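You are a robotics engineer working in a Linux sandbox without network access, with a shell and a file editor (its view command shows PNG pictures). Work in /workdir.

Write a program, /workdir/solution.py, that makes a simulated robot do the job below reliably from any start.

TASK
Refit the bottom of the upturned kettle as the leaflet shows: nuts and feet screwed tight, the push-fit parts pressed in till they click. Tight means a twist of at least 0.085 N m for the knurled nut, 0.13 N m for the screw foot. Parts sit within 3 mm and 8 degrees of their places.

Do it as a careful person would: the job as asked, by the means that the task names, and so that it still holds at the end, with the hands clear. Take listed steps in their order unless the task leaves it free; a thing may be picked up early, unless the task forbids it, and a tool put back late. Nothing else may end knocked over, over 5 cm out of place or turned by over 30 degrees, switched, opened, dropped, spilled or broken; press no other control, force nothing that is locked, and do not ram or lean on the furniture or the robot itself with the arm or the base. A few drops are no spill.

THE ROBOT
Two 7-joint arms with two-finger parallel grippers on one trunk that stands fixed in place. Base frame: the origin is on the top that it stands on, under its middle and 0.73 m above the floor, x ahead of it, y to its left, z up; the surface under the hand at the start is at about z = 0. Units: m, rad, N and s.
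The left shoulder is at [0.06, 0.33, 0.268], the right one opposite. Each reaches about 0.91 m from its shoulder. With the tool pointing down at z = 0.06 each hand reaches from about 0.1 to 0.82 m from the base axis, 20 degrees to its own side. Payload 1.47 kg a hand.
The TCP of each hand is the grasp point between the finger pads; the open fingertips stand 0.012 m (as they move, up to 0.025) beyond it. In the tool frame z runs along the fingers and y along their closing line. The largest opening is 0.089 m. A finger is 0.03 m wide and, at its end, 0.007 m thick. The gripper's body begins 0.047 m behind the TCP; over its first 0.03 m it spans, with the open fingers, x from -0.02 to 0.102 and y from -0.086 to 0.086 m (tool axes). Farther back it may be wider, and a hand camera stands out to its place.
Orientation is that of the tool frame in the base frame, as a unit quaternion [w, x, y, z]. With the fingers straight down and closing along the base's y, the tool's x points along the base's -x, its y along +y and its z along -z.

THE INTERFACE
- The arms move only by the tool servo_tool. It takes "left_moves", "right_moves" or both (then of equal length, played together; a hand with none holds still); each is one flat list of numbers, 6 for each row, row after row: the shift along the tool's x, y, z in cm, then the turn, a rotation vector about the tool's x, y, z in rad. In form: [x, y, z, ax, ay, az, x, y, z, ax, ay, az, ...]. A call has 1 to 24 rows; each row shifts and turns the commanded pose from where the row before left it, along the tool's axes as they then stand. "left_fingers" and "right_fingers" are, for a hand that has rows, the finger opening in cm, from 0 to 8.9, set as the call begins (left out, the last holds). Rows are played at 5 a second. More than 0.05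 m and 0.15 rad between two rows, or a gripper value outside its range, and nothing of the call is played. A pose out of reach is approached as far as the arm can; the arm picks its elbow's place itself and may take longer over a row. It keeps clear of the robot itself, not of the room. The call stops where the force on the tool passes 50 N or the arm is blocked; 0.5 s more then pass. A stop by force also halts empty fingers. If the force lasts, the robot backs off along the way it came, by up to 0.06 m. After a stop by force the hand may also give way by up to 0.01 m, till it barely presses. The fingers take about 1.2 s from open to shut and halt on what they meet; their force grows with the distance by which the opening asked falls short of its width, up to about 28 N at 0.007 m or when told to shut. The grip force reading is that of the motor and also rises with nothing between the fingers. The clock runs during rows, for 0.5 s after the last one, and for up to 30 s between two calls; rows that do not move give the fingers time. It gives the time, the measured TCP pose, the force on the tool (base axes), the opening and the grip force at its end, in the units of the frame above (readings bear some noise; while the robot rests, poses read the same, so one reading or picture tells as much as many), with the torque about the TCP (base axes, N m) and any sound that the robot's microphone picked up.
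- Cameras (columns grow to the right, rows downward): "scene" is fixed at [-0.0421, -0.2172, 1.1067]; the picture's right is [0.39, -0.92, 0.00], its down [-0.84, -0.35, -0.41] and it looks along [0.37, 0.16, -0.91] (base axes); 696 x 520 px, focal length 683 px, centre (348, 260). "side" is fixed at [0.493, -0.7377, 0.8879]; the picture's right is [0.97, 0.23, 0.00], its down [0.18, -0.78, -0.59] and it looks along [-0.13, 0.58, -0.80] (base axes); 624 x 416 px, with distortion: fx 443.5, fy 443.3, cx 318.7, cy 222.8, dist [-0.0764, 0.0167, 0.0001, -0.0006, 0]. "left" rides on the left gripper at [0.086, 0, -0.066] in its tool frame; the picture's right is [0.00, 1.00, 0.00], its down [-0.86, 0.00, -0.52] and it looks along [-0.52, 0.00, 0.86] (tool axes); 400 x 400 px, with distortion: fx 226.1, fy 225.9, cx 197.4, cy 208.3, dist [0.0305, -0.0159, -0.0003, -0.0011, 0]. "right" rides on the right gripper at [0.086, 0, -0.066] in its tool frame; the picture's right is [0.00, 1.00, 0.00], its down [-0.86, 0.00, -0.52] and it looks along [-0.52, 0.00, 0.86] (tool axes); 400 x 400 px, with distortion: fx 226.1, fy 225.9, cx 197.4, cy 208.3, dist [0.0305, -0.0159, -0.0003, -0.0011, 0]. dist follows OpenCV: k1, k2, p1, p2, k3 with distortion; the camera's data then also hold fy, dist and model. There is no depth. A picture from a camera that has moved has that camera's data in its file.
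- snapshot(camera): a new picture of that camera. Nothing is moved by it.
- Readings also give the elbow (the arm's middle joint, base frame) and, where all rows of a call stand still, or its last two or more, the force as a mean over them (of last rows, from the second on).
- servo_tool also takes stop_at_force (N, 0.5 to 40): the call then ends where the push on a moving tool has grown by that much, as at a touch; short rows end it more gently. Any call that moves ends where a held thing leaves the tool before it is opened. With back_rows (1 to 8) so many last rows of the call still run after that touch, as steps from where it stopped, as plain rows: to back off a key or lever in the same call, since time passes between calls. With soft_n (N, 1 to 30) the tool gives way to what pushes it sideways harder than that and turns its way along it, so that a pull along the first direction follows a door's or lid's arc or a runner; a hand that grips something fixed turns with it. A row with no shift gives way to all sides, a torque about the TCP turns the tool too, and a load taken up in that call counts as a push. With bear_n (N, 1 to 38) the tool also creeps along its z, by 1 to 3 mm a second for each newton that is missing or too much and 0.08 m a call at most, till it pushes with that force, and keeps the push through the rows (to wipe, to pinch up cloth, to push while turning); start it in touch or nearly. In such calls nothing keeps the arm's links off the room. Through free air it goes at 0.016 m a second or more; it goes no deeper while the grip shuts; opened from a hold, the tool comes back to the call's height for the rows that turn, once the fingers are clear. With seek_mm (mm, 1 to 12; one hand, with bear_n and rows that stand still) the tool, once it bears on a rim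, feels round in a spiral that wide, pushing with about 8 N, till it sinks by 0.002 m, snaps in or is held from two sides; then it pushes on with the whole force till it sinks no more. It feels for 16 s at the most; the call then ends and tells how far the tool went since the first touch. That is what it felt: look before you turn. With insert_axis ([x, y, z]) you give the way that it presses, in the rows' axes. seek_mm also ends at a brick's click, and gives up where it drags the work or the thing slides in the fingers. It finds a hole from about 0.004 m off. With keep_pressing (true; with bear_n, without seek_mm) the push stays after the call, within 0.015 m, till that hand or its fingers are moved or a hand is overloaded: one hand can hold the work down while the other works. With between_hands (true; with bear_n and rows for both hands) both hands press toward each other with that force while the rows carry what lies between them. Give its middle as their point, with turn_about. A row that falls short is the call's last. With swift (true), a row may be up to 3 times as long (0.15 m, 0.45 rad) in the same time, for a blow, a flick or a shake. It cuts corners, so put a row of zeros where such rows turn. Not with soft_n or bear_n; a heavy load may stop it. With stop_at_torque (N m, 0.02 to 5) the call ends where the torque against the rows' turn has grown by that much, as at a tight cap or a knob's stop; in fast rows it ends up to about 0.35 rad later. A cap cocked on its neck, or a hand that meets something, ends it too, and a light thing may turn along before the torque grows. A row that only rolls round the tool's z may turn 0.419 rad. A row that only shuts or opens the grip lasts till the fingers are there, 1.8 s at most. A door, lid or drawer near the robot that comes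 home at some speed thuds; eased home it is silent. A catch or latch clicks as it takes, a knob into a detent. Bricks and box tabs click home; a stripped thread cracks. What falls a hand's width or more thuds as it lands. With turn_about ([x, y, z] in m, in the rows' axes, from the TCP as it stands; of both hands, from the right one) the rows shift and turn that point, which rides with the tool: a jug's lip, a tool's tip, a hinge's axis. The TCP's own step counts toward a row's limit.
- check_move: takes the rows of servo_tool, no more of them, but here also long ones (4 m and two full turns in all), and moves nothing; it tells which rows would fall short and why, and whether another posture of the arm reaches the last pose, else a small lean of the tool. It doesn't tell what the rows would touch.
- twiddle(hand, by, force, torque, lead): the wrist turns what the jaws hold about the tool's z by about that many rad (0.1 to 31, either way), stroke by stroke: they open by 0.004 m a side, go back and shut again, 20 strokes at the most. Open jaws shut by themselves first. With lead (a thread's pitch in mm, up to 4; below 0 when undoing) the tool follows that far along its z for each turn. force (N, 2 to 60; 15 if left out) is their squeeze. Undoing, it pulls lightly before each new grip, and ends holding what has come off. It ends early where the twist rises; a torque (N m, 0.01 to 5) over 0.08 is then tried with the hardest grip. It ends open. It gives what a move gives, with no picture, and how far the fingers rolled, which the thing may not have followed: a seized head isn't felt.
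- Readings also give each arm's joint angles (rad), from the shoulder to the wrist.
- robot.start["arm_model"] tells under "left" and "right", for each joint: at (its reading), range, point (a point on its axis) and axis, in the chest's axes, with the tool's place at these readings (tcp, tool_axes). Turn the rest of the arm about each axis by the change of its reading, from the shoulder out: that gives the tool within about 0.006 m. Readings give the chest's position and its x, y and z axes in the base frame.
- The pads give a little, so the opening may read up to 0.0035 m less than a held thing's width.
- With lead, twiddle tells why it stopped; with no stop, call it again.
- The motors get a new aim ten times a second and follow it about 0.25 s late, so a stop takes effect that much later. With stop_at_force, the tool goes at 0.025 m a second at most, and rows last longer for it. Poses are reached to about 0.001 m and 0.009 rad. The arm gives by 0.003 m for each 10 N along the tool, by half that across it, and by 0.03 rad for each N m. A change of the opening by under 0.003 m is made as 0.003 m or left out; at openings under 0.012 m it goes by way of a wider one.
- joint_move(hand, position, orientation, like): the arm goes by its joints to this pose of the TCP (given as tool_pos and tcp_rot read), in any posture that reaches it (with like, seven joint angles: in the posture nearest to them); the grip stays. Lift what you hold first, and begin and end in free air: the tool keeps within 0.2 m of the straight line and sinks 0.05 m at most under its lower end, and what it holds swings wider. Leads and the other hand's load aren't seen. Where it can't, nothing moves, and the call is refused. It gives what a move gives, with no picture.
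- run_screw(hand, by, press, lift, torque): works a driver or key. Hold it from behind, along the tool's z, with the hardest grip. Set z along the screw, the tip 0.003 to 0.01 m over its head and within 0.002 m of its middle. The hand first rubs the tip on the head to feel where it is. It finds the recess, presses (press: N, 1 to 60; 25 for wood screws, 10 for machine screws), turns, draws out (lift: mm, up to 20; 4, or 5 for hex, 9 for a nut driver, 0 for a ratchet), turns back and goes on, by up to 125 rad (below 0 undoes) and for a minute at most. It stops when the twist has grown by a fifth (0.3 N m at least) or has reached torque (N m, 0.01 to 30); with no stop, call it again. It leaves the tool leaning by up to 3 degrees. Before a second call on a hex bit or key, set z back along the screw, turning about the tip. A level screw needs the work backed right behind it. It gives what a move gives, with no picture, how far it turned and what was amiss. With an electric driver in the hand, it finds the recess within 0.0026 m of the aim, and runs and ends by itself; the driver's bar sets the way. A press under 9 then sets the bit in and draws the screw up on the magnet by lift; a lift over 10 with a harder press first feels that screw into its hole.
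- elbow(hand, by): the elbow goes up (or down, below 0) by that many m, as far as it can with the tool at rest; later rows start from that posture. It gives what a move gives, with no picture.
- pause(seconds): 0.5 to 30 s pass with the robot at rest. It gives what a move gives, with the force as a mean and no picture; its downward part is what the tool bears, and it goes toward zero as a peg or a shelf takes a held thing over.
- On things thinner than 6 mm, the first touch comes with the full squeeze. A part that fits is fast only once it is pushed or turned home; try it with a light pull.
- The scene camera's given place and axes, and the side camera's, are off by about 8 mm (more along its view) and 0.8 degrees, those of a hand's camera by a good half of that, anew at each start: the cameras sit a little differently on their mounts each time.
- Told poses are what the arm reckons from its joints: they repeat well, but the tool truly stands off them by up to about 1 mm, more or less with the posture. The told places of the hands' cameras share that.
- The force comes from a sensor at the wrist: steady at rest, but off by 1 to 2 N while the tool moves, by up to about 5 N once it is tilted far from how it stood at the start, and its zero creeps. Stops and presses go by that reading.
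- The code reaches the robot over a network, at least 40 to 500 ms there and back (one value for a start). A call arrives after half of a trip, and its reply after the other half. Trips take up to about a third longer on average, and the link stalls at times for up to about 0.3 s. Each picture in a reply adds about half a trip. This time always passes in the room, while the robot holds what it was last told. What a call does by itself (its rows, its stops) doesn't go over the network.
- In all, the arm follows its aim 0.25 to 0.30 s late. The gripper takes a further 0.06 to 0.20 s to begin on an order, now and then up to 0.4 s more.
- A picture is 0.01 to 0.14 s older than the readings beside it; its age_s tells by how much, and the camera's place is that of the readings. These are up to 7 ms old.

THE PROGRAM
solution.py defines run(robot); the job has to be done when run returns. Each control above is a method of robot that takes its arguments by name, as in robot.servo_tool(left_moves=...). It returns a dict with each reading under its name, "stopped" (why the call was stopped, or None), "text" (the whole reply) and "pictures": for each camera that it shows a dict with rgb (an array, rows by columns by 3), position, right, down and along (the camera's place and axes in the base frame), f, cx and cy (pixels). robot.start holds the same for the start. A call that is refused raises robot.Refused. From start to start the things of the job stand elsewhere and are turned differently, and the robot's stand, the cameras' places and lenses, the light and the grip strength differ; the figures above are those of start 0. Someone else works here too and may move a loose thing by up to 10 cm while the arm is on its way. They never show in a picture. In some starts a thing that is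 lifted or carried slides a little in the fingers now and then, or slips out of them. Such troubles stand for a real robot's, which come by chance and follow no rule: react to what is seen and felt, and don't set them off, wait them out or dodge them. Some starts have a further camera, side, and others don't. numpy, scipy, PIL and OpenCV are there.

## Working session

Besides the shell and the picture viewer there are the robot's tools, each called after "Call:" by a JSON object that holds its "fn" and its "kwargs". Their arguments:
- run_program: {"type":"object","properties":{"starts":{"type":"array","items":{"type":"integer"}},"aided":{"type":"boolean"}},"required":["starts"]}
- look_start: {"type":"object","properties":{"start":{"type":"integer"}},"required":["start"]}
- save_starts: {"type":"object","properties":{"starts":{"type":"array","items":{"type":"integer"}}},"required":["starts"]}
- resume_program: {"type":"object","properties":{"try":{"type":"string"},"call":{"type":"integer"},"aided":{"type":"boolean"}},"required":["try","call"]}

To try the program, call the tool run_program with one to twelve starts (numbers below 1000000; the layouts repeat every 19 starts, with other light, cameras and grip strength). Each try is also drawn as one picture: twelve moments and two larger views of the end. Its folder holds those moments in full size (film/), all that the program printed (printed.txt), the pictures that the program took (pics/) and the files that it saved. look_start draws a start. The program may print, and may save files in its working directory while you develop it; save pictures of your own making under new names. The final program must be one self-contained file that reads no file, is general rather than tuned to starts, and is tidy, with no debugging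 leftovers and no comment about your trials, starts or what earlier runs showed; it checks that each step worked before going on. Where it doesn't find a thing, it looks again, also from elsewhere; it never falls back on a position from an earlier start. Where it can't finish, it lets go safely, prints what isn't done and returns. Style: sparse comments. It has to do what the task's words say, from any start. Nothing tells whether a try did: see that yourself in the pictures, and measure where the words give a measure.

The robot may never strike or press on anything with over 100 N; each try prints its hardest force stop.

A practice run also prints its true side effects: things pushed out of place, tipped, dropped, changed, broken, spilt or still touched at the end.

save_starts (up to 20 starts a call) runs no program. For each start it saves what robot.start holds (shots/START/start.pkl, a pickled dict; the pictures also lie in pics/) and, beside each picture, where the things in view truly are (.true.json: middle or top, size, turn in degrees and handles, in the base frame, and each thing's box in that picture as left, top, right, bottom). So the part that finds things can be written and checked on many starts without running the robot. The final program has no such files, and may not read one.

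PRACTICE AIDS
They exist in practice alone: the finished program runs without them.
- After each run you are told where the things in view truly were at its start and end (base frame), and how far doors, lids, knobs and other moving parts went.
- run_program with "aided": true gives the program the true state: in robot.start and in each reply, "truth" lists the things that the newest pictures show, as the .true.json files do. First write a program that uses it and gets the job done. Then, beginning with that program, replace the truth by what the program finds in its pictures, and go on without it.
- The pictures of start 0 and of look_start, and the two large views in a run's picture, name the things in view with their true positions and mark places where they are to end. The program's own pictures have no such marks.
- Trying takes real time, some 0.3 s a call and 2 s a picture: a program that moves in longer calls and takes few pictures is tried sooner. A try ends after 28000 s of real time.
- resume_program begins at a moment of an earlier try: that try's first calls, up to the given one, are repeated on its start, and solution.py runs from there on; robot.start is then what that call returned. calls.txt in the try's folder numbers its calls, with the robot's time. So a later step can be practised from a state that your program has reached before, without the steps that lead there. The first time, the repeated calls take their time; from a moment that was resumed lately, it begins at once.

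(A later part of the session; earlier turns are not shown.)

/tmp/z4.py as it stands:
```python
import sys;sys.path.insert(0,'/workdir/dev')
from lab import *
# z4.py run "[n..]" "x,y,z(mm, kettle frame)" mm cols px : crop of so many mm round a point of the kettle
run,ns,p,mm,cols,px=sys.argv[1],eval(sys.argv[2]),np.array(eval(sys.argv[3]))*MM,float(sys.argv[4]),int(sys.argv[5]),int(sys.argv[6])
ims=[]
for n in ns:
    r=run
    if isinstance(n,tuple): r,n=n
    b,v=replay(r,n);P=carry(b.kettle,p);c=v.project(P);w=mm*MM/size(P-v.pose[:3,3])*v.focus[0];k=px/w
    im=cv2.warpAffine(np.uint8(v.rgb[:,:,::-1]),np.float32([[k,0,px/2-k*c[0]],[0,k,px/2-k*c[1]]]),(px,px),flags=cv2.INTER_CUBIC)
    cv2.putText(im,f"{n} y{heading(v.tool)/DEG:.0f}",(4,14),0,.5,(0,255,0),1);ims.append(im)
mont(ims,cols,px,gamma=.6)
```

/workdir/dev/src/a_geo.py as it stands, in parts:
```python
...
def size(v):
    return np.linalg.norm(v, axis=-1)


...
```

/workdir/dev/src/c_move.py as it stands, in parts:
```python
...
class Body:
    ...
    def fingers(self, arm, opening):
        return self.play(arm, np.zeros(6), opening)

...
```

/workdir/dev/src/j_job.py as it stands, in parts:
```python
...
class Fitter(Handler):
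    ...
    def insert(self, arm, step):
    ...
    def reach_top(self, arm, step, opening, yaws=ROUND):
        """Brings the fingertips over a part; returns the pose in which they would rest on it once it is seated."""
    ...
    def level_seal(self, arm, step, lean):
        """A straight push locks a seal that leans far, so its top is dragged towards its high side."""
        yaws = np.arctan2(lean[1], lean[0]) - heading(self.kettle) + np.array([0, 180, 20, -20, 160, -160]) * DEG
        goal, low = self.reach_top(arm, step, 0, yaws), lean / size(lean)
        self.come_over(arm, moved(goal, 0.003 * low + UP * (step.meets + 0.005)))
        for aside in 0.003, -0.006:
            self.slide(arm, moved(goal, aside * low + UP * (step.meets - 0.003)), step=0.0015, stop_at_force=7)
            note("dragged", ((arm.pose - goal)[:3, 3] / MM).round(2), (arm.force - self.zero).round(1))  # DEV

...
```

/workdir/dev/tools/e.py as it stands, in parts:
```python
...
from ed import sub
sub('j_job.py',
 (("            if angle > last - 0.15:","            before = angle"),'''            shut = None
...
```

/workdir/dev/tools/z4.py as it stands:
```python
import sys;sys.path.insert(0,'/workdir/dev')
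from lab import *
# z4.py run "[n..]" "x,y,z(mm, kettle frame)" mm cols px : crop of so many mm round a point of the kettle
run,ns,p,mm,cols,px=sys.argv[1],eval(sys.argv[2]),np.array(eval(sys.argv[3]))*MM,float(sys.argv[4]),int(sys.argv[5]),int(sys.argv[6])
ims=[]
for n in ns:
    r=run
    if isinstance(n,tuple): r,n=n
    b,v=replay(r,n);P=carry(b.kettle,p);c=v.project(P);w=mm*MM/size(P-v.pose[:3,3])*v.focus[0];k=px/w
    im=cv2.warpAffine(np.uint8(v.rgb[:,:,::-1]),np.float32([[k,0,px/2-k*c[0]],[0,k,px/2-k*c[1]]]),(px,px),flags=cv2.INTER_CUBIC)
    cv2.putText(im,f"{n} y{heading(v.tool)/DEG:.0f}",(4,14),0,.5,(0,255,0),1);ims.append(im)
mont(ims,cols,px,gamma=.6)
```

Call:
{"fn": "resume_program", "kwargs": {"try": "041_start101", "call": 1052, "aided": true}}

```text
start 101: the program ran to its end; ended at 1752 s after 38 calls; force stops 0; side effects: none; picture: runs/045_start101/film.png
truly, at the start (base frame, m): thermal cut-out middle [0.192, 0.22, 0.007], turned -143.0 degrees; kettle control middle [0.528, 0.249, 0.015], turned 102.0 degrees; ceramic spacer middle [0.272, -0.109, 0.007], turned 6.0 degrees; ceramic spacer middle [0.51, 0.11, 0.007], turned 155.0 degrees; steam pipe middle [0.448, 0.221, 0.013], turned 33.0 degrees; coupler seal middle [0.347, -0.137, 0.006], turned 173.0 degrees; bottom cover middle [0.472, -0.375, 0.022], turned -154.0 degrees; knurled nut middle [0.472, 0.134, 0.006], turned -18.0 degrees; knurled nut middle [0.283, 0.174, 0.006], turned 18.0 degrees; red link middle [0.503, 0.348, 0.006], turned -15.0 degrees; blue link middle [0.321, -0.047, 0.006], turned -103.0 degrees; pilot light middle [0.213, 0.058, 0.006], turned 21.0 degrees; switch arm middle [0.576, 0.15, 0.005], turned -82.0 degrees; switch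 paddle middle [0.22, -0.197, 0.006], turned -80.0 degrees; screw foot middle [0.261, -0.265, 0.007], turned 20.0 degrees; screw foot middle [0.296, -0.165, 0.007], turned 150.0 degrees
truly, at the end (base frame, m): 
Stopped: no room to press on the coupler seal
Not done: coupler seal, switch arm, bottom cover, screw foot, screw foot, screw foot, switch paddle, vent cap
sim 1752 real 65 cpu 3 seeks 0
```

```bash
cd /workdir && tail -12 runs/045_start101/log.txt | cut -c1-150; cat dev/src/i_grasp.py
```

```text
 1722.4   16 top pressed 23.44 [-0.2  0.   0.1] 14.1
 1725.2   19 work 4 [ 0.69  0.53 21.44] [ 0.9 -0.1  2.1]
 1727.4   20 work 5 [ 0.89  0.93 21.04] [2.2 1.4 3.4]
 1730.4   22 work 6 [ 0.99  1.23 20.14] [2.5 1.1 4.4]
 1732.0   23 work 7 [ 1.09  1.23 20.34] [1.1 0.7 6.3]
 1733.7   24 work 8 [ 1.09  1.53 19.94] [0.7 0.2 6.4]
 1735.2   25 work 10 [ 1.69  1.03 19.44] [ 0.  -0.9  8.5]
 1737.9   27 work 13 [ 1.69  1.23 19.44] [ 0.3  0.2 11.1]
 1742.3   31 flat 19.2
 1747.5   36 [v004 right real 61 cpu 2]
 1747.5   36 kettle [456.04 -71.6 ] -90.84 0.67
 1747.5   36 seal lean 36 0.74


# ---------------------------------------------------------------- planning grasps

PAD_GAP = 1.7 * MM


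class Plan:
    """A way to a tool pose: by the joints to the hover pose, then straight in."""

    def __init__(self, cost, arm, goal, hover, posture, opening, tag):
        self.cost, self.arm, self.goal, self.hover, self.posture, self.opening, self.tag = cost, arm, goal, hover, posture, opening, tag
        self.way = (hover - goal)[:3, 3] / apart(hover, goal)


class Grasp:
    """A tool pose in a part's frame; lay is the turn to set the part down in, None where it goes to the kettle."""

    def __init__(self, pose, width, cost=0.0, lay=None):
        self.pose, self.width, self.cost, self.lay = pose, width, cost, lay
        self.onward = None


def closings(kind, up):
    """The level lines that a part can be pinched along: prism, frame (y along the line, z up) and width."""
    for prism, axes in kind.pinches:
        low, high = bounds(prism)
        if axes != "r":
            lines = [np.eye(3)["xyz".index(axis)] for axis in axes]
        elif abs(up[2]) > 0.7:
            lines = np.c_[np.cos(ROUND), np.sin(ROUND), 0 * ROUND][:12]
        else:
            lines = [np.cross(UP, up) / size(up[:2])]
        for line in lines:
            if abs(line @ up) < 0.45:
                ahead = np.cross(line, up) / size(np.cross(line, up))
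                T = at(*(low + high) / 2)
                T[:3, :3] = np.c_[ahead, line, np.cross(ahead, line)]
                yield prism, T, 2 * prism[0, 2] if axes == "r" else np.abs(line) @ (high - low)


def fitting_grasps(step):
    """Grasps from straight above on the upright part."""
    for _, T, width in closings(step.kind, UP):
        if width < 0.05:
            for half in 0, np.pi:
                yield Grasp(at(*T[:2, 3], step.tip + fingertip(width), heading(T) + half) @ DOWN, width)


def moving_grasps(thing, righting, cramped=False):
    """Grasps to set a part down elsewhere: as it lies or, with the hand leaning one way and then the other,
    a quarter turn nearer upright. For a cramped place there are also grasps with the pads' edges."""
    kind, up = thing.kind, thing.pose[2, :3]
    filling = carry(inv(thing.pose), thing.filling())
    face = np.mgrid[-16:16.1, 0:1, -16:16.1].reshape(3, -1).T * MM
    aside, deep = np.mgrid[-20:20.1, -5:14:0.5].reshape(2, -1) * MM
    zones = np.digitize(aside, (-0.012, -0.006, 0.006, 0.012)) * 2 + (deep > 0.003) if cramped else 0 * aside
    for prism, T, width in closings(kind, up):
        touch = face[depth(prism, carry(T, face + (0, width / 2 - 0.25 * MM, 0))) < 0]
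        points = carry(inv(T), filling)
        turns = [0] if not righting else [turn for turn in (np.pi / 2, -np.pi / 2) if (spin(y=turn) @ inv(T))[2, 2] > up[2] + 0.5]
        for turn in turns:
            leans = -np.sign(turn) * np.array([30, 36, 45, 54, 60]) if turn else np.array([0, 20, -20, 35, -35, 50, -50, 60, -60])
            for lean in leans * DEG:
                x, _, z = (touch @ spin(y=lean)[:3, :3]).T
                covered = ((np.abs(x - aside[:, None]) < PAD - MM) & (z > -deep[:, None]) & (z < 0.024 - deep[:, None])).sum(1) / len(touch)
                before, after = (-aside * np.sin(a) - deep * np.cos(a) - PAD * abs(np.sin(a)) - carry(spin(y=b), points)[:, 2].min()
                                 for a, b in ((lean, 0), (lean + turn, turn)))
                drop = np.maximum(PAD_GAP - after, 0)
                cost = 0.7 / (covered + 0.02) + 20 * np.abs(aside) + 0.8 * lean ** 2 + (drop > 0) + drop * (300 + 900 * (kind.extent[2] > 0.02))
                cost += 3 * (kind is PILOT and width > 0.02)
                for floor, zone in itertools.product((PAD_GAP,) if turn or cramped else (PAD_GAP, 0.005, 0.008), set(zones)):
                    allowed = (before >= floor) & (covered > 0.13) & (zones == zone)
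                    i = np.where(allowed, cost, np.inf).argmin()
                    if allowed[i]:
                        for half in 0, np.pi:
                            pose = T @ spin(y=lean) @ at(aside[i], 0, fingertip(width) - deep[i], half) @ DOWN
                            lay = (spin(y=turn) @ inv(T) if turn else thing.pose).copy()
                            lay[:3, 3] = 0
                            if carry(at(z=drop[i]) @ kind.resting(lay) @ pose, palm_balls(width + 0.012)[:, :3]).T[2].min() > 0.026:
                                yield Grasp(pose, width, cost[i], lay)


class Planner(Scene):
    def __init__(self, robot):
        super().__init__(robot)
        self.seating = {}
        self.tried = []
        self.stay = 1.5

    def fine_gap(self, poses, opening):
        """How far the hand keeps from everything but the table under its fingers."""
        near = [thing.solid for thing in self.loose if size(poses[:, :3, 3] - thing.middle).min() < 0.2]
        solids = self.room + near + [(self.kettle, KETTLE_BULK), (self.kettle, self.assembly())]
        fingers, palm = finger_balls(opening), palm_balls(opening)
        return np.minimum(clearance(solids, carry(poses, fingers[:, :3]), fingers[:, 3], 0.01),
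                          clearance(solids + [TABLE], carry(poses, palm[:, :3]), palm[:, 3] + 0.004, 0.01))

    def plans(self, arms, goals, opening, costs=None, tags=None):
        """Plans for those tool poses that can be reached, straight down or along the fingers."""
        goals = np.array(goals)
        gaps = self.fine_gap(goals, opening)
        free = np.flatnonzero(gaps > 0.3 * MM)
        leaning = free[goals[free, 2, 2] > -0.98]
        index, ways = np.r_[free, leaning], np.vstack([np.tile(UP, (len(free), 1)), -goals[leaning, :3, 2]])
        if not len(index):
            return []
        goals, gaps, rise = goals[index], gaps[index], np.full(len(index), 0.05)
        for _ in range(12):
            cramped = self.hand_gap(arms[0], moved(goals, ways * rise[:, None]), opening) < 0.012
            rise += 0.01 * cramped
            if not cramped.any():
                break
        for share in 0.12, 0.3, 0.5, 0.75:
            gaps = np.minimum(gaps, self.fine_gap(moved(goals, ways * rise[:, None] * share), opening))
        keep = np.flatnonzero(~cramped & (gaps > 0.3 * MM))
        hovers = moved(goals, ways * rise[:, None])
        out = []
        for arm in arms if len(keep) else []:
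            for k, q, cost in zip(keep, *self.postures(arm, hovers[keep], opening, [goals[keep]])):
                cost += 400 * max(0.0055 - gaps[k], 0) + 8 * rise[k] + (0 if costs is None else costs[index[k]])
                cost += sum(3 for old in self.tried if old.arm is arm and apart(old.goal, goals[k]) < 0.025 and size(turn_of(inv(old.goal) @ goals[k])) < 0.5)
                if np.isfinite(cost):
                    out.append(Plan(cost, arm, goals[k], hovers[k], q, opening, index[k] if tags is None else tags[index[k]]))
        return out

    def stands_at(self, arm, pose):
        return apart(arm.pose, pose) < 0.016 and size(turn_of(inv(arm.pose) @ pose)) < 0.22

    def cheapest(self, plans):
        """The best plan; one whose hover pose the hand already has counts for more."""
        return min(filter(None, plans), key=lambda plan: plan.cost - self.stay * self.stands_at(plan.arm, plan.hover), default=None)

    def seat_plans(self, arms, step, grasp):
        """Plans to bring a part in this grasp to its seat, at each turn that suits it."""
        yaws = np.arange(0, 2 * np.pi - 0.01, step.kind.period or 15 * DEG)
        return self.plans(arms, [self.kettle @ step.seat @ at(yaw=yaw) @ grasp.pose for yaw in yaws], grasp.width + 0.006)

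    def best_grasp(self, thing, grasps, arms):
        best = None
        grasps = sorted(grasps, key=lambda grasp: grasp.cost)
        for margin, extra in (0.012, 0), (0.007, 2.5):
            for first in range(0, len(grasps), 48):
                for width in {round(grasp.width, 4) for grasp in grasps[first:first + 48]}:
                    some = [grasp for grasp in grasps[first:first + 48] if round(grasp.width, 4) == width]
                    if best is None or some[0].cost + extra < best.cost + self.stay - 0.5:
                        costs = [grasp.cost + extra for grasp in some]
                        plans = self.plans(arms, [thing.pose @ grasp.pose for grasp in some], min(width + margin, 0.0885), costs, some)
                        best = self.cheapest(plans + [best])
        return best

    def seating_grasps(self, arm, step):
        """The grasps with which an arm can bring the step's part to its seat."""
        if self.seating.get(arm, (None,))[0] is not step:
            grasps, onward, load, arm.load = list(fitting_grasps(step)), {}, arm.load, arm.load[:0]
            for grasp in grasps:
                key = round((heading(grasp.pose) + 1e-3) % step.kind.period, 2) if step.kind.period else 0
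                if key not in onward:
                    onward[key] = min(self.seat_plans([arm], step, grasp), key=lambda plan: plan.cost, default=None)
                grasp.onward = onward[key]
                grasp.cost = grasp.onward.cost if grasp.onward else np.inf
            self.seating[arm], arm.load = (step, [grasp for grasp in grasps if grasp.onward]), load
        return self.seating[arm][1]

    def plan_grasp(self, thing, step):
        """The grasp that takes a part to its seat or, failing that, one that brings it nearer to being so taken."""
        plan = None
        if not thing.propped:
            righting = [] if thing.upright else list(moving_grasps(thing, True))
            choices = [self.seating_grasps(arm, step) if thing.upright else righting for arm in self.arms]
            plan = self.cheapest([self.best_grasp(thing, grasps, [arm]) for arm, grasps in zip(self.arms, choices)])
        excess = plan.cost - min(grasp.cost for grasps in choices for grasp in grasps) if plan else np.inf
        if excess > 2.5 + 3 * thing.shifts:
            shift = self.best_grasp(thing, moving_grasps(thing, False), self.arms)
            if shift and shift.cost + 0.5 < excess:
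                return shift
        return plan or self.best_grasp(thing, moving_grasps(thing, False, True), self.arms)

    def free_spots(self, arms, kind):
        """Bare places on the table with room for the hand, the best first."""
        radius = size(kind.extent[:2]) / 2
        tall = self.room + [(self.kettle, KETTLE_HULL)] + [(at(*arm.base), shape(disc(150, 0, 300))) for arm in self.arms]
        column = self.cells[:, None] + UP * np.array([[0.01], [0.15]])
        roomy = clearance(tall, column, 0.0, 0.16)
        around = clearance([thing.solid for thing in self.loose], column[:, :1], radius, 0.06)
        bare = np.array([self.bare[size(self.cells - cell) < radius + 0.022].all() for cell in self.cells])
        cost = 1.5 * size((self.cells - arms[0].pose[:3, 3])[:, :2]) - 7 * roomy - 14 * around
        cost += sum(5 * np.maximum(np.abs(size(self.cells - arm.base) - 0.38) - 0.08, 0) for arm in arms)
        cost += 3 * (~bare | (np.abs(self.cells[:, 1]) + radius > 0.54)) + 9 * (around < 0.02) + 9 * (roomy < 0.05 + radius)
        spots = []
        for _ in range(6):
            spots.append((self.cells[cost.argmin()], cost.min()))
            cost = cost + 9 * (size(self.cells - spots[-1][0]) < 0.07)
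        return spots

    def onward_costs(self, step, places, resting):
        """What it costs to take a part again from each place."""
        if resting[2, 2] > 0.97:
            options = [(arm, grasp) for arm in self.arms for grasp in self.seating_grasps(arm, step)[:4 if step.kind.period else 1]]
        else:
            grasps = sorted(moving_grasps(Thing(step.kind, resting, 1), True), key=lambda grasp: grasp.cost)
            options = [(arm, grasp) for arm in self.arms for grasp in grasps[:3]]
        costs, loads = np.full(len(places), 15.0), [arm.load for arm in self.arms]
        for arm, grasp in options:
            arm.load = arm.load[:0]
            for plan in self.plans([arm], places @ resting @ grasp.pose, min(grasp.width + 0.012, 0.0885)):
                costs[plan.tag] = min(costs[plan.tag], plan.cost + grasp.cost)
        self.arms[0].load, self.arms[1].load = loads
        return costs if step.kind.period or abs(resting[2, 2]) < 0.97 else np.repeat(costs.reshape(-1, 12).min(1), 12)

    def plan_put(self, arm, step, lay):
        """Where to set the held part down, so that it can be taken well from there. The plan's tag is the part as it will lie."""
        held = arm.held
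        resting = held.kind.resting(lay)
        tool = resting @ inv(held.pose)
        drop = max(PAD_GAP - 0.7 * MM - carry(tool, [(x, 0, fingertip(held.width)) for x in (-PAD, PAD)])[:, 2].min(), 0)
        spots = self.free_spots([arm] if self.seating_grasps(arm, step) else [arm, self.other(arm)], held.kind)
        places = np.array([at(*spot[:2], 0, yaw) for spot, _ in spots for yaw in ROUND[::2]])
        costs = np.repeat([cost for _, cost in spots], 12) + self.onward_costs(step, places, resting)
        things = [Thing(held.kind, place @ resting, 0.6) for place in places]
        plans = self.plans([arm], moved(places @ tool, drop * UP), min(held.width + 0.012, 0.0885), costs, things)
        if not plans:
            raise Trouble("no place to set the %s down" % held.kind.name)
        return self.cheapest(plans)
```

```bash
cd /workdir && grep -n "def fingertip" -A4 dev/src/b_arm.py; python3 - <<'E'
import sys; sys.path.insert(0,'dev'); from ed import sub
sub('j_job.py',("""        goal, low = self.reach_top(arm, step, 0, yaws), lean / size(lean)
""","""        goal, low = self.reach_top(arm, step, 0.0245, yaws), lean / size(lean)
        self.fingers(arm, 0)
"""))
E
python3 dev/res.py 041_start101 134 'self.skip=1
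self.push_seal(arm, step)
self.look(arm)'
```

```text
19:def fingertip(opening):
20-    """How far the fingertips stand beyond the TCP."""
21-    swing = 0.035465 - (0.0889 - opening) / 2
22-    return np.sqrt(0.055 ** 2 - swing ** 2) - 0.03004
23-
[' 1704.4 1052 [v134 right real 1700 cpu 190]\n']
```

Call:
{"fn": "resume_program", "kwargs": {"try": "041_start101", "call": 1052, "aided": true}}

```text
start 101: the program ran to its end; ended at 1843 s after 107 calls; force stops 1, the hardest at 50 N; side effects: none; picture: runs/046_start101/film.png
truly, at the start (base frame, m): thermal cut-out middle [0.192, 0.22, 0.007], turned -143.0 degrees; kettle control middle [0.528, 0.249, 0.015], turned 102.0 degrees; ceramic spacer middle [0.272, -0.109, 0.007], turned 6.0 degrees; ceramic spacer middle [0.51, 0.11, 0.007], turned 155.0 degrees; steam pipe middle [0.448, 0.221, 0.013], turned 33.0 degrees; coupler seal middle [0.347, -0.137, 0.006], turned 173.0 degrees; bottom cover middle [0.472, -0.375, 0.022], turned -154.0 degrees; knurled nut middle [0.472, 0.134, 0.006], turned -18.0 degrees; knurled nut middle [0.283, 0.174, 0.006], turned 18.0 degrees; red link middle [0.503, 0.348, 0.006], turned -15.0 degrees; blue link middle [0.321, -0.047, 0.006], turned -103.0 degrees; pilot light middle [0.213, 0.058, 0.006], turned 21.0 degrees; switch arm middle [0.576, 0.15, 0.005], turned -82.0 degrees; switch paddle middle [0.22, -0.197, 0.006], turned -80.0 degrees; screw foot middle [0.261, -0.265, 0.007], turned 20.0 degrees; screw foot middle [0.296, -0.165, 0.007], turned 150.0 degrees
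truly, at the end (base frame, m): 
Stopped: the seal is not on the coupler
Not done: coupler seal, switch arm, bottom cover, screw foot, screw foot, screw foot, switch paddle, vent cap
sim 1843 real 237 cpu 5 seeks 0
```

```bash
cd /workdir && grep -v "work\|kettle" runs/046_start101/log.txt | cut -c1-120 | head -60
```

```text
 1705.9    2 [v001 left real 2 cpu 0]
 1707.5    4 [v002 right real 3 cpu 0]
 1712.1    9 [v003 right real 6 cpu 1]
 1712.1    9 seal lean 23 0.82
 1720.5   14 top [ 3.100e-01 -1.000e-02  2.354e+01]
 1720.5   14 top pressed 23.54 [1.4 0.4 0. ] 14.4
 1742.2   31 flat 15.8
 1744.3   33 STOPPED stopped in row 1 (right hand): the force on the tool passed its limit at 50 N (the readings are fro
 1751.3   39 top [-0.79  0.19 20.94]
 1751.3   39 top pressed 20.94 [  4.    1.1 -10.5] 17.3
 1757.9   45 [v004 right real 123 cpu 2]
 1757.9   45 seal lean 28 0.5
 1766.4   50 [v005 right real 130 cpu 3]
 1772.8   54 dragged [ 1.71  2.51 22.24] [0.1 0.1 0. ]
 1774.9   55 dragged [-2.59 -4.89 22.34] [ 0.2  0.3 -0.1]
 1780.2   60 [v006 right real 141 cpu 3]
 1780.2   60 seal lean 27 0.53
 1789.5   65 [v007 right real 148 cpu 4]
 1799.2   72 dragged [ 1.68 -2.05 22.54] [ 0.  -0.1 -0.3]
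 1801.2   73 dragged [-2.82  5.35 22.34] [ 0.   0.  -0.2]
 1806.8   78 [v008 right real 160 cpu 5]
 1813.5   82 top [ 0.88  0.24 14.59]
 1813.5   82 top pressed 14.59 [ 0.2 -0.3  0.9] 14.1
 1813.5   82 flat 14.6
 1819.9   87 top [ 0.18 -0.26 10.89]
 1833.3   99 top pressed -10.81 [-6.2 -4.4 27.9] 24.8
```

```bash
cd /workdir && sed -n 18,42p runs/046_start101/calls_dev.txt | cut -c1-230; python3 /tmp/z4.py 046_start101 "[3,4,5,6]" 0,0,42 110 4 300
```

```text
 1729.6   21 servo r p [458.2 -69.2 228.1] w 12.8 g 0.8 F [1.4 2.1 6.3] M [-0.16 -0.17  0.  ] {'right_moves': 4} | None | None
 1730.5   22 servo r p [458.2 -69.3 228. ] w 13.1 g 0.8 F [-0.3  1.3  8.8] M [-0.17 -0.11 -0.02] {'right_moves': 1} | None | None
 1732.1   23 servo r p [457.4 -69.3 227.3] w 13.6 g 2.5 F [-1.3  0.3  9.1] M [-0.18 -0.05  0.01] {'right_moves': 4} | None | None
 1734.2   24 servo r p [456.4 -69.1 225.8] w 14.7 g 10.0 F [-5.3 -0.1 10.5] M [-0.16  0.11 -0.01] {'right_moves': 4} | None | None
 1735.8   25 servo r p [454.7 -68.8 224.4] w 13.6 g 7.2 F [-6.7  0.3  9.9] M [-0.14  0.12  0.01] {'right_moves': 4} | None | None
 1736.8   26 servo r p [454.6 -68.7 224.2] w 13.6 g 6.5 F [-5.9  0.6 12.1] M [-0.12  0.1   0.  ] {'right_moves': 1} | None | None
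 1737.7   27 servo r p [454.3 -68.5 223.9] w 13.6 g 6.5 F [-5.7  0.6 12. ] M [-0.14  0.11 -0.02] {'right_moves': 1} | None | None
 1738.6   28 servo r p [454.2 -69.  223.8] w 13.6 g 7.3 F [-6.1  0.4 13.6] M [-0.18  0.11  0.  ] {'right_moves': 1} | None | None
 1740.2   29 servo r p [454.3 -68.9 223.7] w 13.6 g 7.7 F [-6.4 -0.1 15.3] M [-0.29  0.07 -0.01] {'right_moves': 4} | None | None
 1741.2   30 servo r p [453.8 -69.6 223.7] w 14.1 g 6.9 F [-3.5  1.2  5.8] M [-0.14  0.01 -0.01] {'right_moves': 1} | None | None
 1742.2   31 servo r p [453.8 -69.8 223.8] w 14.1 g 7.1 F [-3.2  1.3  4.3] M [-0.15  0.03 -0.01] {'right_moves': 1} | None | None
 1743.2   32 servo r p [457.8 -70.3 228.2] w 13.6 g 7.4 F [-2.8  0.9  0.1] M [-0.13 -0.02 -0.02] {'right_moves': 1} | None | None
 1744.3   33 servo r p [458.  -69.9 230.9] w 22.1 g 2.3 F [-3.9  0.4  4.3] M [-0.18 -0.06 -0.04] {'right_moves': 1, 'right_fingers': 2.45} | stopped in row 1 (right hand): the force on the tool passed its limit at 50 N (the readin
 1745.5   34 servo r p [456.8 -70.  231.7] w 17.3 g 1.5 F [-3.4  0.5  7.4] M [-0.22  0.06 -0.03] {'right_moves': 2} | None | None
 1746.6   35 servo r p [456.7 -69.9 231.3] w 17.6 g 1.9 F [-5.   0.2 10.6] M [-0.21  0.12 -0.04] {'right_moves': 2} | None | None
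 1747.8   36 servo r p [456.9 -69.7 231.2] w 17.6 g 2.6 F [-6.6 -0.7 14.4] M [-0.25  0.17 -0.04] {'right_moves': 2} | None | None
 1748.9   37 servo r p [456.6 -69.9 227.7] w 17.9 g 3.1 F [-6.9  0.  14.5] M [-0.24  0.22 -0.01] {'right_moves': 2} | None | None
 1750.1   38 pause r p [456.6 -69.9 227.7] w 17.6 g 3.3 F [-6.8  0.2 14.2] M [-0.23  0.19 -0.02] {'seconds': 0.5} | None | None
 1751.3   39 servo r p [456.1 -70.2 228.9] w 17.3 g 0.9 F [-2.8  1.3  3.7] M [-0.14 -0.02 -0.02] {'stop_at_force': 3, 'right_moves': 8} | stopped in row 2 (right hand): the force on the tool changed by as much as was asked; the co
 1752.7   40 servo r p [456.9 -71.9 227.7] w 37.1 g 0.0 F [-0.7  0.8  1.5] M [-0.16 -0.11 -0.02] {'right_moves': 1, 'right_fingers': 3.7} | None | None
 1753.8   41 servo r p [457.4 -72.3 242.3] w 37.1 g 0.1 F [-0.7  0.8  1.4] M [-0.17 -0.12 -0.02] {'right_moves': 1} | None | None
 1755.2   42 servo r p [457.2 -71.7 242.3] w 25.9 g 0.1 F [-0.7  0.7  1.4] M [-0.15 -0.11 -0.03] {'right_moves': 1, 'right_fingers': 2.6} | None | None
 1756.7   43 joint r p [456.7 -70.4 258.7] w 25.9 g 0.1 F [-0.5  0.8  1.3] M [-0.17 -0.08 -0.03] {} | None | None
 1757.9   44 pause r p [456.6 -70.4 258.4] w 25.9 g 0.0 F [-0.6  0.7  1.2] M [-0.16 -0.1  -0.02] {'seconds': 0.5} | None | None
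 1760.2   46 servo r p [456.8 -70.7 241.6] w 25.9 g 0.1 F [-0.5  0.8  1.4] M [-0.16 -0.08 -0.02] {'right_moves': 1} | None | None
```

View /tmp/a.png

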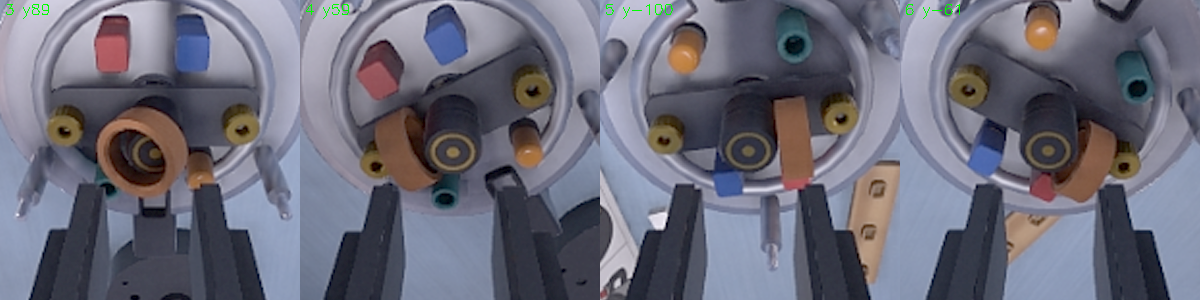

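```bash
cd /workdir && python3 dev/res.py 041_start101 134 'self.push_seal(arm, step)
self.look(arm)'
```

```text
[' 1704.4 1052 [v134 right real 1700 cpu 190]\n']
```

Call:
{"fn": "resume_program", "kwargs": {"try": "041_start101", "call": 1052, "aided": true}}

```text
start 101: the program ran to its end; ended at 2112 s after 301 calls; force stops 0; side effects: none; picture: runs/047_start101/film.png
truly, at the start (base frame, m): thermal cut-out middle [0.192, 0.22, 0.007], turned -143.0 degrees; kettle control middle [0.528, 0.249, 0.015], turned 102.0 degrees; ceramic spacer middle [0.272, -0.109, 0.007], turned 6.0 degrees; ceramic spacer middle [0.51, 0.11, 0.007], turned 155.0 degrees; steam pipe middle [0.448, 0.221, 0.013], turned 33.0 degrees; coupler seal middle [0.347, -0.137, 0.006], turned 173.0 degrees; bottom cover middle [0.472, -0.375, 0.022], turned -154.0 degrees; knurled nut middle [0.472, 0.134, 0.006], turned -18.0 degrees; knurled nut middle [0.283, 0.174, 0.006], turned 18.0 degrees; red link middle [0.503, 0.348, 0.006], turned -15.0 degrees; blue link middle [0.321, -0.047, 0.006], turned -103.0 degrees; pilot light middle [0.213, 0.058, 0.006], turned 21.0 degrees; switch arm middle [0.576, 0.15, 0.005], turned -82.0 degrees; switch paddle middle [0.22, -0.197, 0.006], turned -80.0 degrees; screw foot middle [0.261, -0.265, 0.007], turned 20.0 degrees; screw foot middle [0.296, -0.165, 0.007], turned 150.0 degrees
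truly, at the end (base frame, m): 
Not done: coupler seal, switch arm, bottom cover, screw foot, screw foot, screw foot, switch paddle, vent cap
sim 2112 real 539 cpu 16 seeks 0
```

```bash
cd /workdir && grep -v "kettle" runs/047_start101/log.txt | cut -c1-120 | head -60; sed -n 8,40p runs/047_start101/calls_dev.txt | cut -c1-140
```

```text
 1706.0    2 [v001 left real 2 cpu 0]
 1707.5    4 [v002 right real 3 cpu 0]
 1712.1    9 [v003 right real 7 cpu 1]
 1712.1    9 seal lean 22 0.76
 1718.7   14 [v004 right real 13 cpu 2]
 1726.4   19 dragged [-2.47  1.66 25.74] [-1.9 -1.1  4.9]
 1728.3   20 dragged [ 1.03  1.16 25.74] [-0.1 -0.3  0.4]
 1733.9   25 [v005 right real 31 cpu 2]
 1733.9   25 seal lean 28 0.86
 1742.7   30 [v006 right real 39 cpu 3]
 1752.7   37 dragged [-2.91  0.35 25.44] [-1.9 -1.3  5.2]
 1755.1   38 dragged [ 2.79  0.75 26.14] [ 0.  -0.1  0. ]
 1760.5   43 [v007 right real 58 cpu 3]
 1769.8   50 top [ 0.11 -0.26 26.14]
 1769.8   50 top pressed 26.14 [-0.4 -0.2  0.7] 14.1
 1770.8   51 work 4 [ 0.11 -0.26 25.94] [-0.5 -0.1  2.2]
 1772.3   52 work 5 [ 0.71 -0.16 25.94] [ 1.4 -0.9  3.1]
 1774.0   53 work 6 [ 0.51 -0.46 25.74] [ 0.8 -1.7  5.5]
 1776.5   55 work 7 [ 1.31 -0.66 25.34] [ 0.1 -1.5  7.1]
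 1779.0   57 work 8 [ 1.11 -0.96 23.34] [-0.2 -1.8  7.5]
 1780.7   58 STOPPED stopped in row 4 (right hand): the held thing left the tool; the commanded pose is now the measured
 1783.8   61 work 10 [ 1.31 -2.46 19.84] [-0.2 -1.6  9. ]
 1786.3   63 work 13 [ 2.21 -1.66 19.14] [ 1.7 -0.6 11.1]
 1789.9   66 flat 18.7
 1790.9   67 STOPPED stopped in row 1 (right hand): the held thing left the tool; the commanded pose is now the measured
 1796.3   71 [v008 right real 121 cpu 4]
 1796.3   71 seal lean 28 0.74
 1801.8   76 [v009 right real 126 cpu 5]
 1811.7   83 dragged [-2.21  2.24 25.44] [-2.3 -1.2  5.8]
 1813.9   84 dragged [ 1.99  0.74 25.54] [-0.1  0.1  0.1]
 1819.6   89 [v010 right real 141 cpu 5]
 1819.6   89 seal lean 31 0.75
 1829.3   94 [v011 right real 148 cpu 7]
 1838.4  100 dragged [-2.53  1.94 25.04] [-1.1 -0.5  3.8]
 1840.6  101 dragged [ 3.17 -0.06 25.84] [-0.1  0.1  0. ]
 1850.0  106 [v012 right real 163 cpu 7]
 1859.5  113 top [ 0.17  0.03 24.69]
 1859.5  113 top pressed 24.69 [ 1.1 -0.8 -0.1] 14.1
 1861.5  115 work 4 [ 0.07  0.23 24.59] [ 1.  -1.3  4. ]
 1863.0  116 work 5 [ 0.87  0.43 23.39] [2.2 0.8 3.2]
 1865.6  118 work 6 [ 0.87  0.23 22.69] [ 1.7 -0.6  5.3]
 1868.2  120 work 7 [ 1.77  0.23 21.59] [ 2.8 -0.4  6. ]
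 1869.8  121 work 8 [ 1.37  0.23 20.99] [3.4 0.1 6.2]
 1873.3  124 work 10 [ 2.37  0.23 19.99] [2.5 0.4 9.2]
 1876.4  126 work 13 [ 2.97 -0.27 19.19] [ 2.4 -1.  11.9]
 1878.9  128 work 16 [ 2.87  0.03 18.19] [-0.2 -2.8 15.7]
 1884.1  132 flat 18.1
 1885.1  133 STOPPED stopped in row 1 (right hand): the held thing left the tool; the commanded pose is now the measured
 1889.3  137 [v013 right real 223 cpu 8]
 1889.3  137 seal lean 29 0.81
 1897.7  142 [v014 right real 228 cpu 9]
 1907.8  149 dragged [-2.9  -0.05 24.94] [-2.8 -0.4  5.5]
 1909.9  150 dragged [ 5.4   0.45 25.44] [-4.7  0.9  8.9]
 1915.3  155 [v015 right real 245 cpu 10]
 1915.3  155 seal lean 26 0.77
 1923.2  160 [v016 right real 250 cpu 11]
 1933.1  167 dragged [-2.13  1.49 24.64] [-1.  -0.6  3.1]
 1935.4  168 dragged [ 3.07 -0.31 24.94] [-0.2 -0.2 -0.1]
 1941.6  173 [v017 right real 269 cpu 11]
 1951.3  180 top [ 0.56  0.63 25.14]
 1715.5   11 servo r p [456.1 -70.  242.4] w 24.0 g 0.1 F [-0.6  0.7  1.7] M [-0.15 -0.09 -0.02] {'right_moves': 1, 'right_fingers': 2.45} |
 1717.5   12 joint r p [456.6 -70.  258. ] w 24.0 g 0.1 F [-0.6  0.6  1.5] M [-0.14 -0.09 -0.03] {} | None | None
 1718.7   13 pause r p [456.7 -69.9 257.9] w 24.0 g 0.0 F [-0.5  0.6  1.4] M [-0.14 -0.08 -0.02] {'seconds': 0.5} | None | None
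 1720.9   15 servo r p [456.7 -69.9 257.9] w 0.0 g 21.4 F [-0.6  0.7  1.5] M [-0.14 -0.1  -0.02] {'right_moves': 1, 'right_fingers': 0.0} | 
 1722.0   16 servo r p [453.9 -69.4 238. ] w 0.0 g 21.5 F [-0.6  0.7  1.7] M [-0.14 -0.09 -0.01] {'right_moves': 2} | None | None
 1723.2   17 servo r p [454.2 -68.8 238.4] w 0.0 g 22.2 F [-0.7  0.8  1.7] M [-0.17 -0.11 -0.02] {'right_moves': 2} | None | None
 1724.4   18 pause r p [454.2 -68.8 238.4] w 0.0 g 21.2 F [-0.5  0.8  1.7] M [-0.18 -0.08 -0.01] {'seconds': 0.5} | None | None
 1726.4   19 servo r p [454.4 -68.5 233.7] w 0.0 g 21.7 F [-2.4 -0.3  6.6] M [-0.21 -0.09 -0.04] {'stop_at_force': 7, 'right_moves': 6} | No
 1728.3   20 servo r p [457.9 -69.  233.7] w 0.0 g 21.4 F [-0.6  0.5  2.1] M [-0.15 -0.09 -0.03] {'stop_at_force': 7, 'right_moves': 7} | st
 1729.3   21 servo r p [457.7 -69.3 241.9] w 0.0 g 21.4 F [-0.5  0.8  1.4] M [-0.17 -0.09 -0.01] {'right_moves': 1} | None | None
 1731.0   22 servo r p [457.7 -69.3 241.7] w 24.0 g 0.1 F [-0.5  0.8  1.4] M [-0.16 -0.08 -0.02] {'right_moves': 1, 'right_fingers': 2.45} |
 1732.8   23 joint r p [456.9 -69.9 258.4] w 24.0 g 0.0 F [-0.5  0.6  1.2] M [-0.13 -0.06 -0.02] {} | None | None
 1733.9   24 pause r p [456.9 -70.  258.3] w 24.0 g 0.1 F [-0.5  0.6  1.3] M [-0.13 -0.09 -0.02] {'seconds': 0.5} | None | None
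 1736.2   26 servo r p [456.6 -70.6 241.3] w 24.0 g 0.1 F [-0.6  0.6  1.2] M [-0.14 -0.1  -0.02] {'right_moves': 1} | None | None
 1737.2   27 servo r p [456.5 -70.3 241.5] w 24.0 g 0.0 F [-0.6  0.7  1.5] M [-0.16 -0.1  -0.02] {'right_moves': 1, 'right_fingers': 2.45} |
 1741.5   28 joint r p [455.9 -70.2 258.2] w 24.0 g 0.2 F [-0.6  0.6  1.3] M [-0.14 -0.1  -0.02] {} | None | None
 1742.7   29 pause r p [456.  -70.3 258.1] w 24.0 g 0.1 F [-0.6  0.7  1.2] M [-0.17 -0.09 -0.02] {'seconds': 0.5} | None | None
 1744.7   31 servo r p [456.  -70.3 258.1] w 0.0 g 22.3 F [-0.6  0.7  1.2] M [-0.14 -0.09 -0.03] {'right_moves': 1, 'right_fingers': 0.0} | 
 1746.0   32 servo r p [452.9 -69.1 238.8] w 0.0 g 22.7 F [-0.4  0.9  1.4] M [-0.18 -0.07 -0.02] {'right_moves': 3} | None | None
 1747.2   33 servo r p [453.6 -70.4 237.4] w 0.0 g 22.7 F [-0.5  0.9  1.3] M [-0.18 -0.08 -0.02] {'right_moves': 2} | None | None
 1748.3   34 servo r p [453.3 -69.  238.4] w 0.0 g 22.9 F [-0.6  0.9  1.3] M [-0.19 -0.1  -0.02] {'right_moves': 2} | None | None
 1749.5   35 servo r p [453.1 -69.8 238.4] w 0.0 g 22.4 F [-0.5  0.8  1.3] M [-0.17 -0.07 -0.02] {'right_moves': 2} | None | None
 1750.7   36 pause r p [453.1 -69.8 238.4] w 0.0 g 22.7 F [-0.6  0.8  1.4] M [-0.17 -0.09 -0.02] {'seconds': 0.5} | None | None
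 1752.7   37 servo r p [453.2 -69.7 233.4] w 0.0 g 22.8 F [-2.5 -0.5  6.6] M [-0.19 -0.11 -0.02] {'stop_at_force': 7, 'right_moves': 6} | No
 1755.1   38 servo r p [458.9 -69.3 234.1] w 0.0 g 22.3 F [-0.6  0.7  1.4] M [-0.16 -0.1  -0.02] {'stop_at_force': 7, 'right_moves': 7} | st
 1756.0   39 servo r p [458.8 -69.2 242. ] w 0.0 g 23.0 F [-0.6  0.7  1.3] M [-0.15 -0.09 -0.02] {'right_moves': 1} | None | None
 1757.7   40 servo r p [458.9 -69.2 242.3] w 24.0 g 0.1 F [-0.6  0.6  1.3] M [-0.14 -0.09 -0.03] {'right_moves': 1, 'right_fingers': 2.45} |
 1759.3   41 joint r p [456.4 -70.1 258.5] w 24.0 g 0.0 F [-0.4  0.7  1.6] M [-0.14 -0.06 -0.02] {} | None | None
 1760.5   42 pause r p [456.2 -70.3 258.1] w 24.0 g 0.1 F [-0.4  0.7  1.3] M [-0.14 -0.06 -0.02] {'seconds': 0.5} | None | None
 1762.4   44 servo r p [456.2 -70.3 258.2] w 14.1 g 0.1 F [-0.4  0.8  1.3] M [-0.17 -0.07 -0.03] {'right_moves': 1, 'right_fingers': 1.4} | 
 1763.6   45 servo r p [455.  -69.5 237.7] w 14.1 g 0.0 F [-0.4  0.6  1.4] M [-0.14 -0.06 -0.02] {'right_moves': 2} | None | None
 1764.8   46 servo r p [456.  -70.  238.9] w 14.1 g 0.1 F [-0.7  0.7  1.2] M [-0.14 -0.11 -0.02] {'right_moves': 2} | None | None
 1765.9   47 servo r p [455.5 -68.9 237.8] w 14.1 g 0.1 F [-0.6  0.6  1.2] M [-0.14 -0.1  -0.02] {'right_moves': 2} | None | None
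```

```bash
cd /workdir && grep -v "kettle\|\[v0\|work" runs/047_start101/log.txt | cut -c1-120 | tail -28; grep -h "seal lean" runs/04[01]_*/log.txt | head
```

```text
 1840.6  101 dragged [ 3.17 -0.06 25.84] [-0.1  0.1  0. ]
 1859.5  113 top [ 0.17  0.03 24.69]
 1859.5  113 top pressed 24.69 [ 1.1 -0.8 -0.1] 14.1
 1884.1  132 flat 18.1
 1885.1  133 STOPPED stopped in row 1 (right hand): the held thing left the tool; the commanded pose is now the measured
 1889.3  137 seal lean 29 0.81
 1907.8  149 dragged [-2.9  -0.05 24.94] [-2.8 -0.4  5.5]
 1909.9  150 dragged [ 5.4   0.45 25.44] [-4.7  0.9  8.9]
 1915.3  155 seal lean 26 0.77
 1933.1  167 dragged [-2.13  1.49 24.64] [-1.  -0.6  3.1]
 1935.4  168 dragged [ 3.07 -0.31 24.94] [-0.2 -0.2 -0.1]
 1951.3  180 top [ 0.56  0.63 25.14]
 1951.3  180 top pressed 25.14 [0.  0.1 0.2] 14.1
 1975.6  199 flat 15.2
 1985.0  207 top [ 0.06  0.03 17.34]
 1991.4  213 top pressed 14.84 [-3.1 -4.6 25. ] 25.6
 2003.2  222 seal lean 23 0.77
 2020.0  234 dragged [-3.1   0.68 23.84] [-1.3 -0.6  3.7]
 2022.2  235 dragged [ 5.700e+00 -2.000e-02  2.484e+01] [-3.3  0.6  6.8]
 2027.7  240 seal lean 24 0.75
 2043.8  249 dragged [-2.58  1.06 23.54] [0.3 1.3 2.8]
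 2045.8  250 dragged [ 4.52 -0.94 23.34] [-3.7  0.7  6.1]
 2064.8  262 top [ 0.04 -0.62 23.33]
 2064.8  262 top pressed 23.33 [-0.9  0.2  1.1] 13.6
 2083.6  277 flat 14.5
 2093.4  285 top [ 0.04 -0.22 13.93]
 2102.6  294 top pressed -0.37 [-3.6 -3.6 25.1] 27.5
 2104.6  295 STOPPED stopped in row 1 (right hand): the held thing left the tool; the commanded pose is now the measured
```

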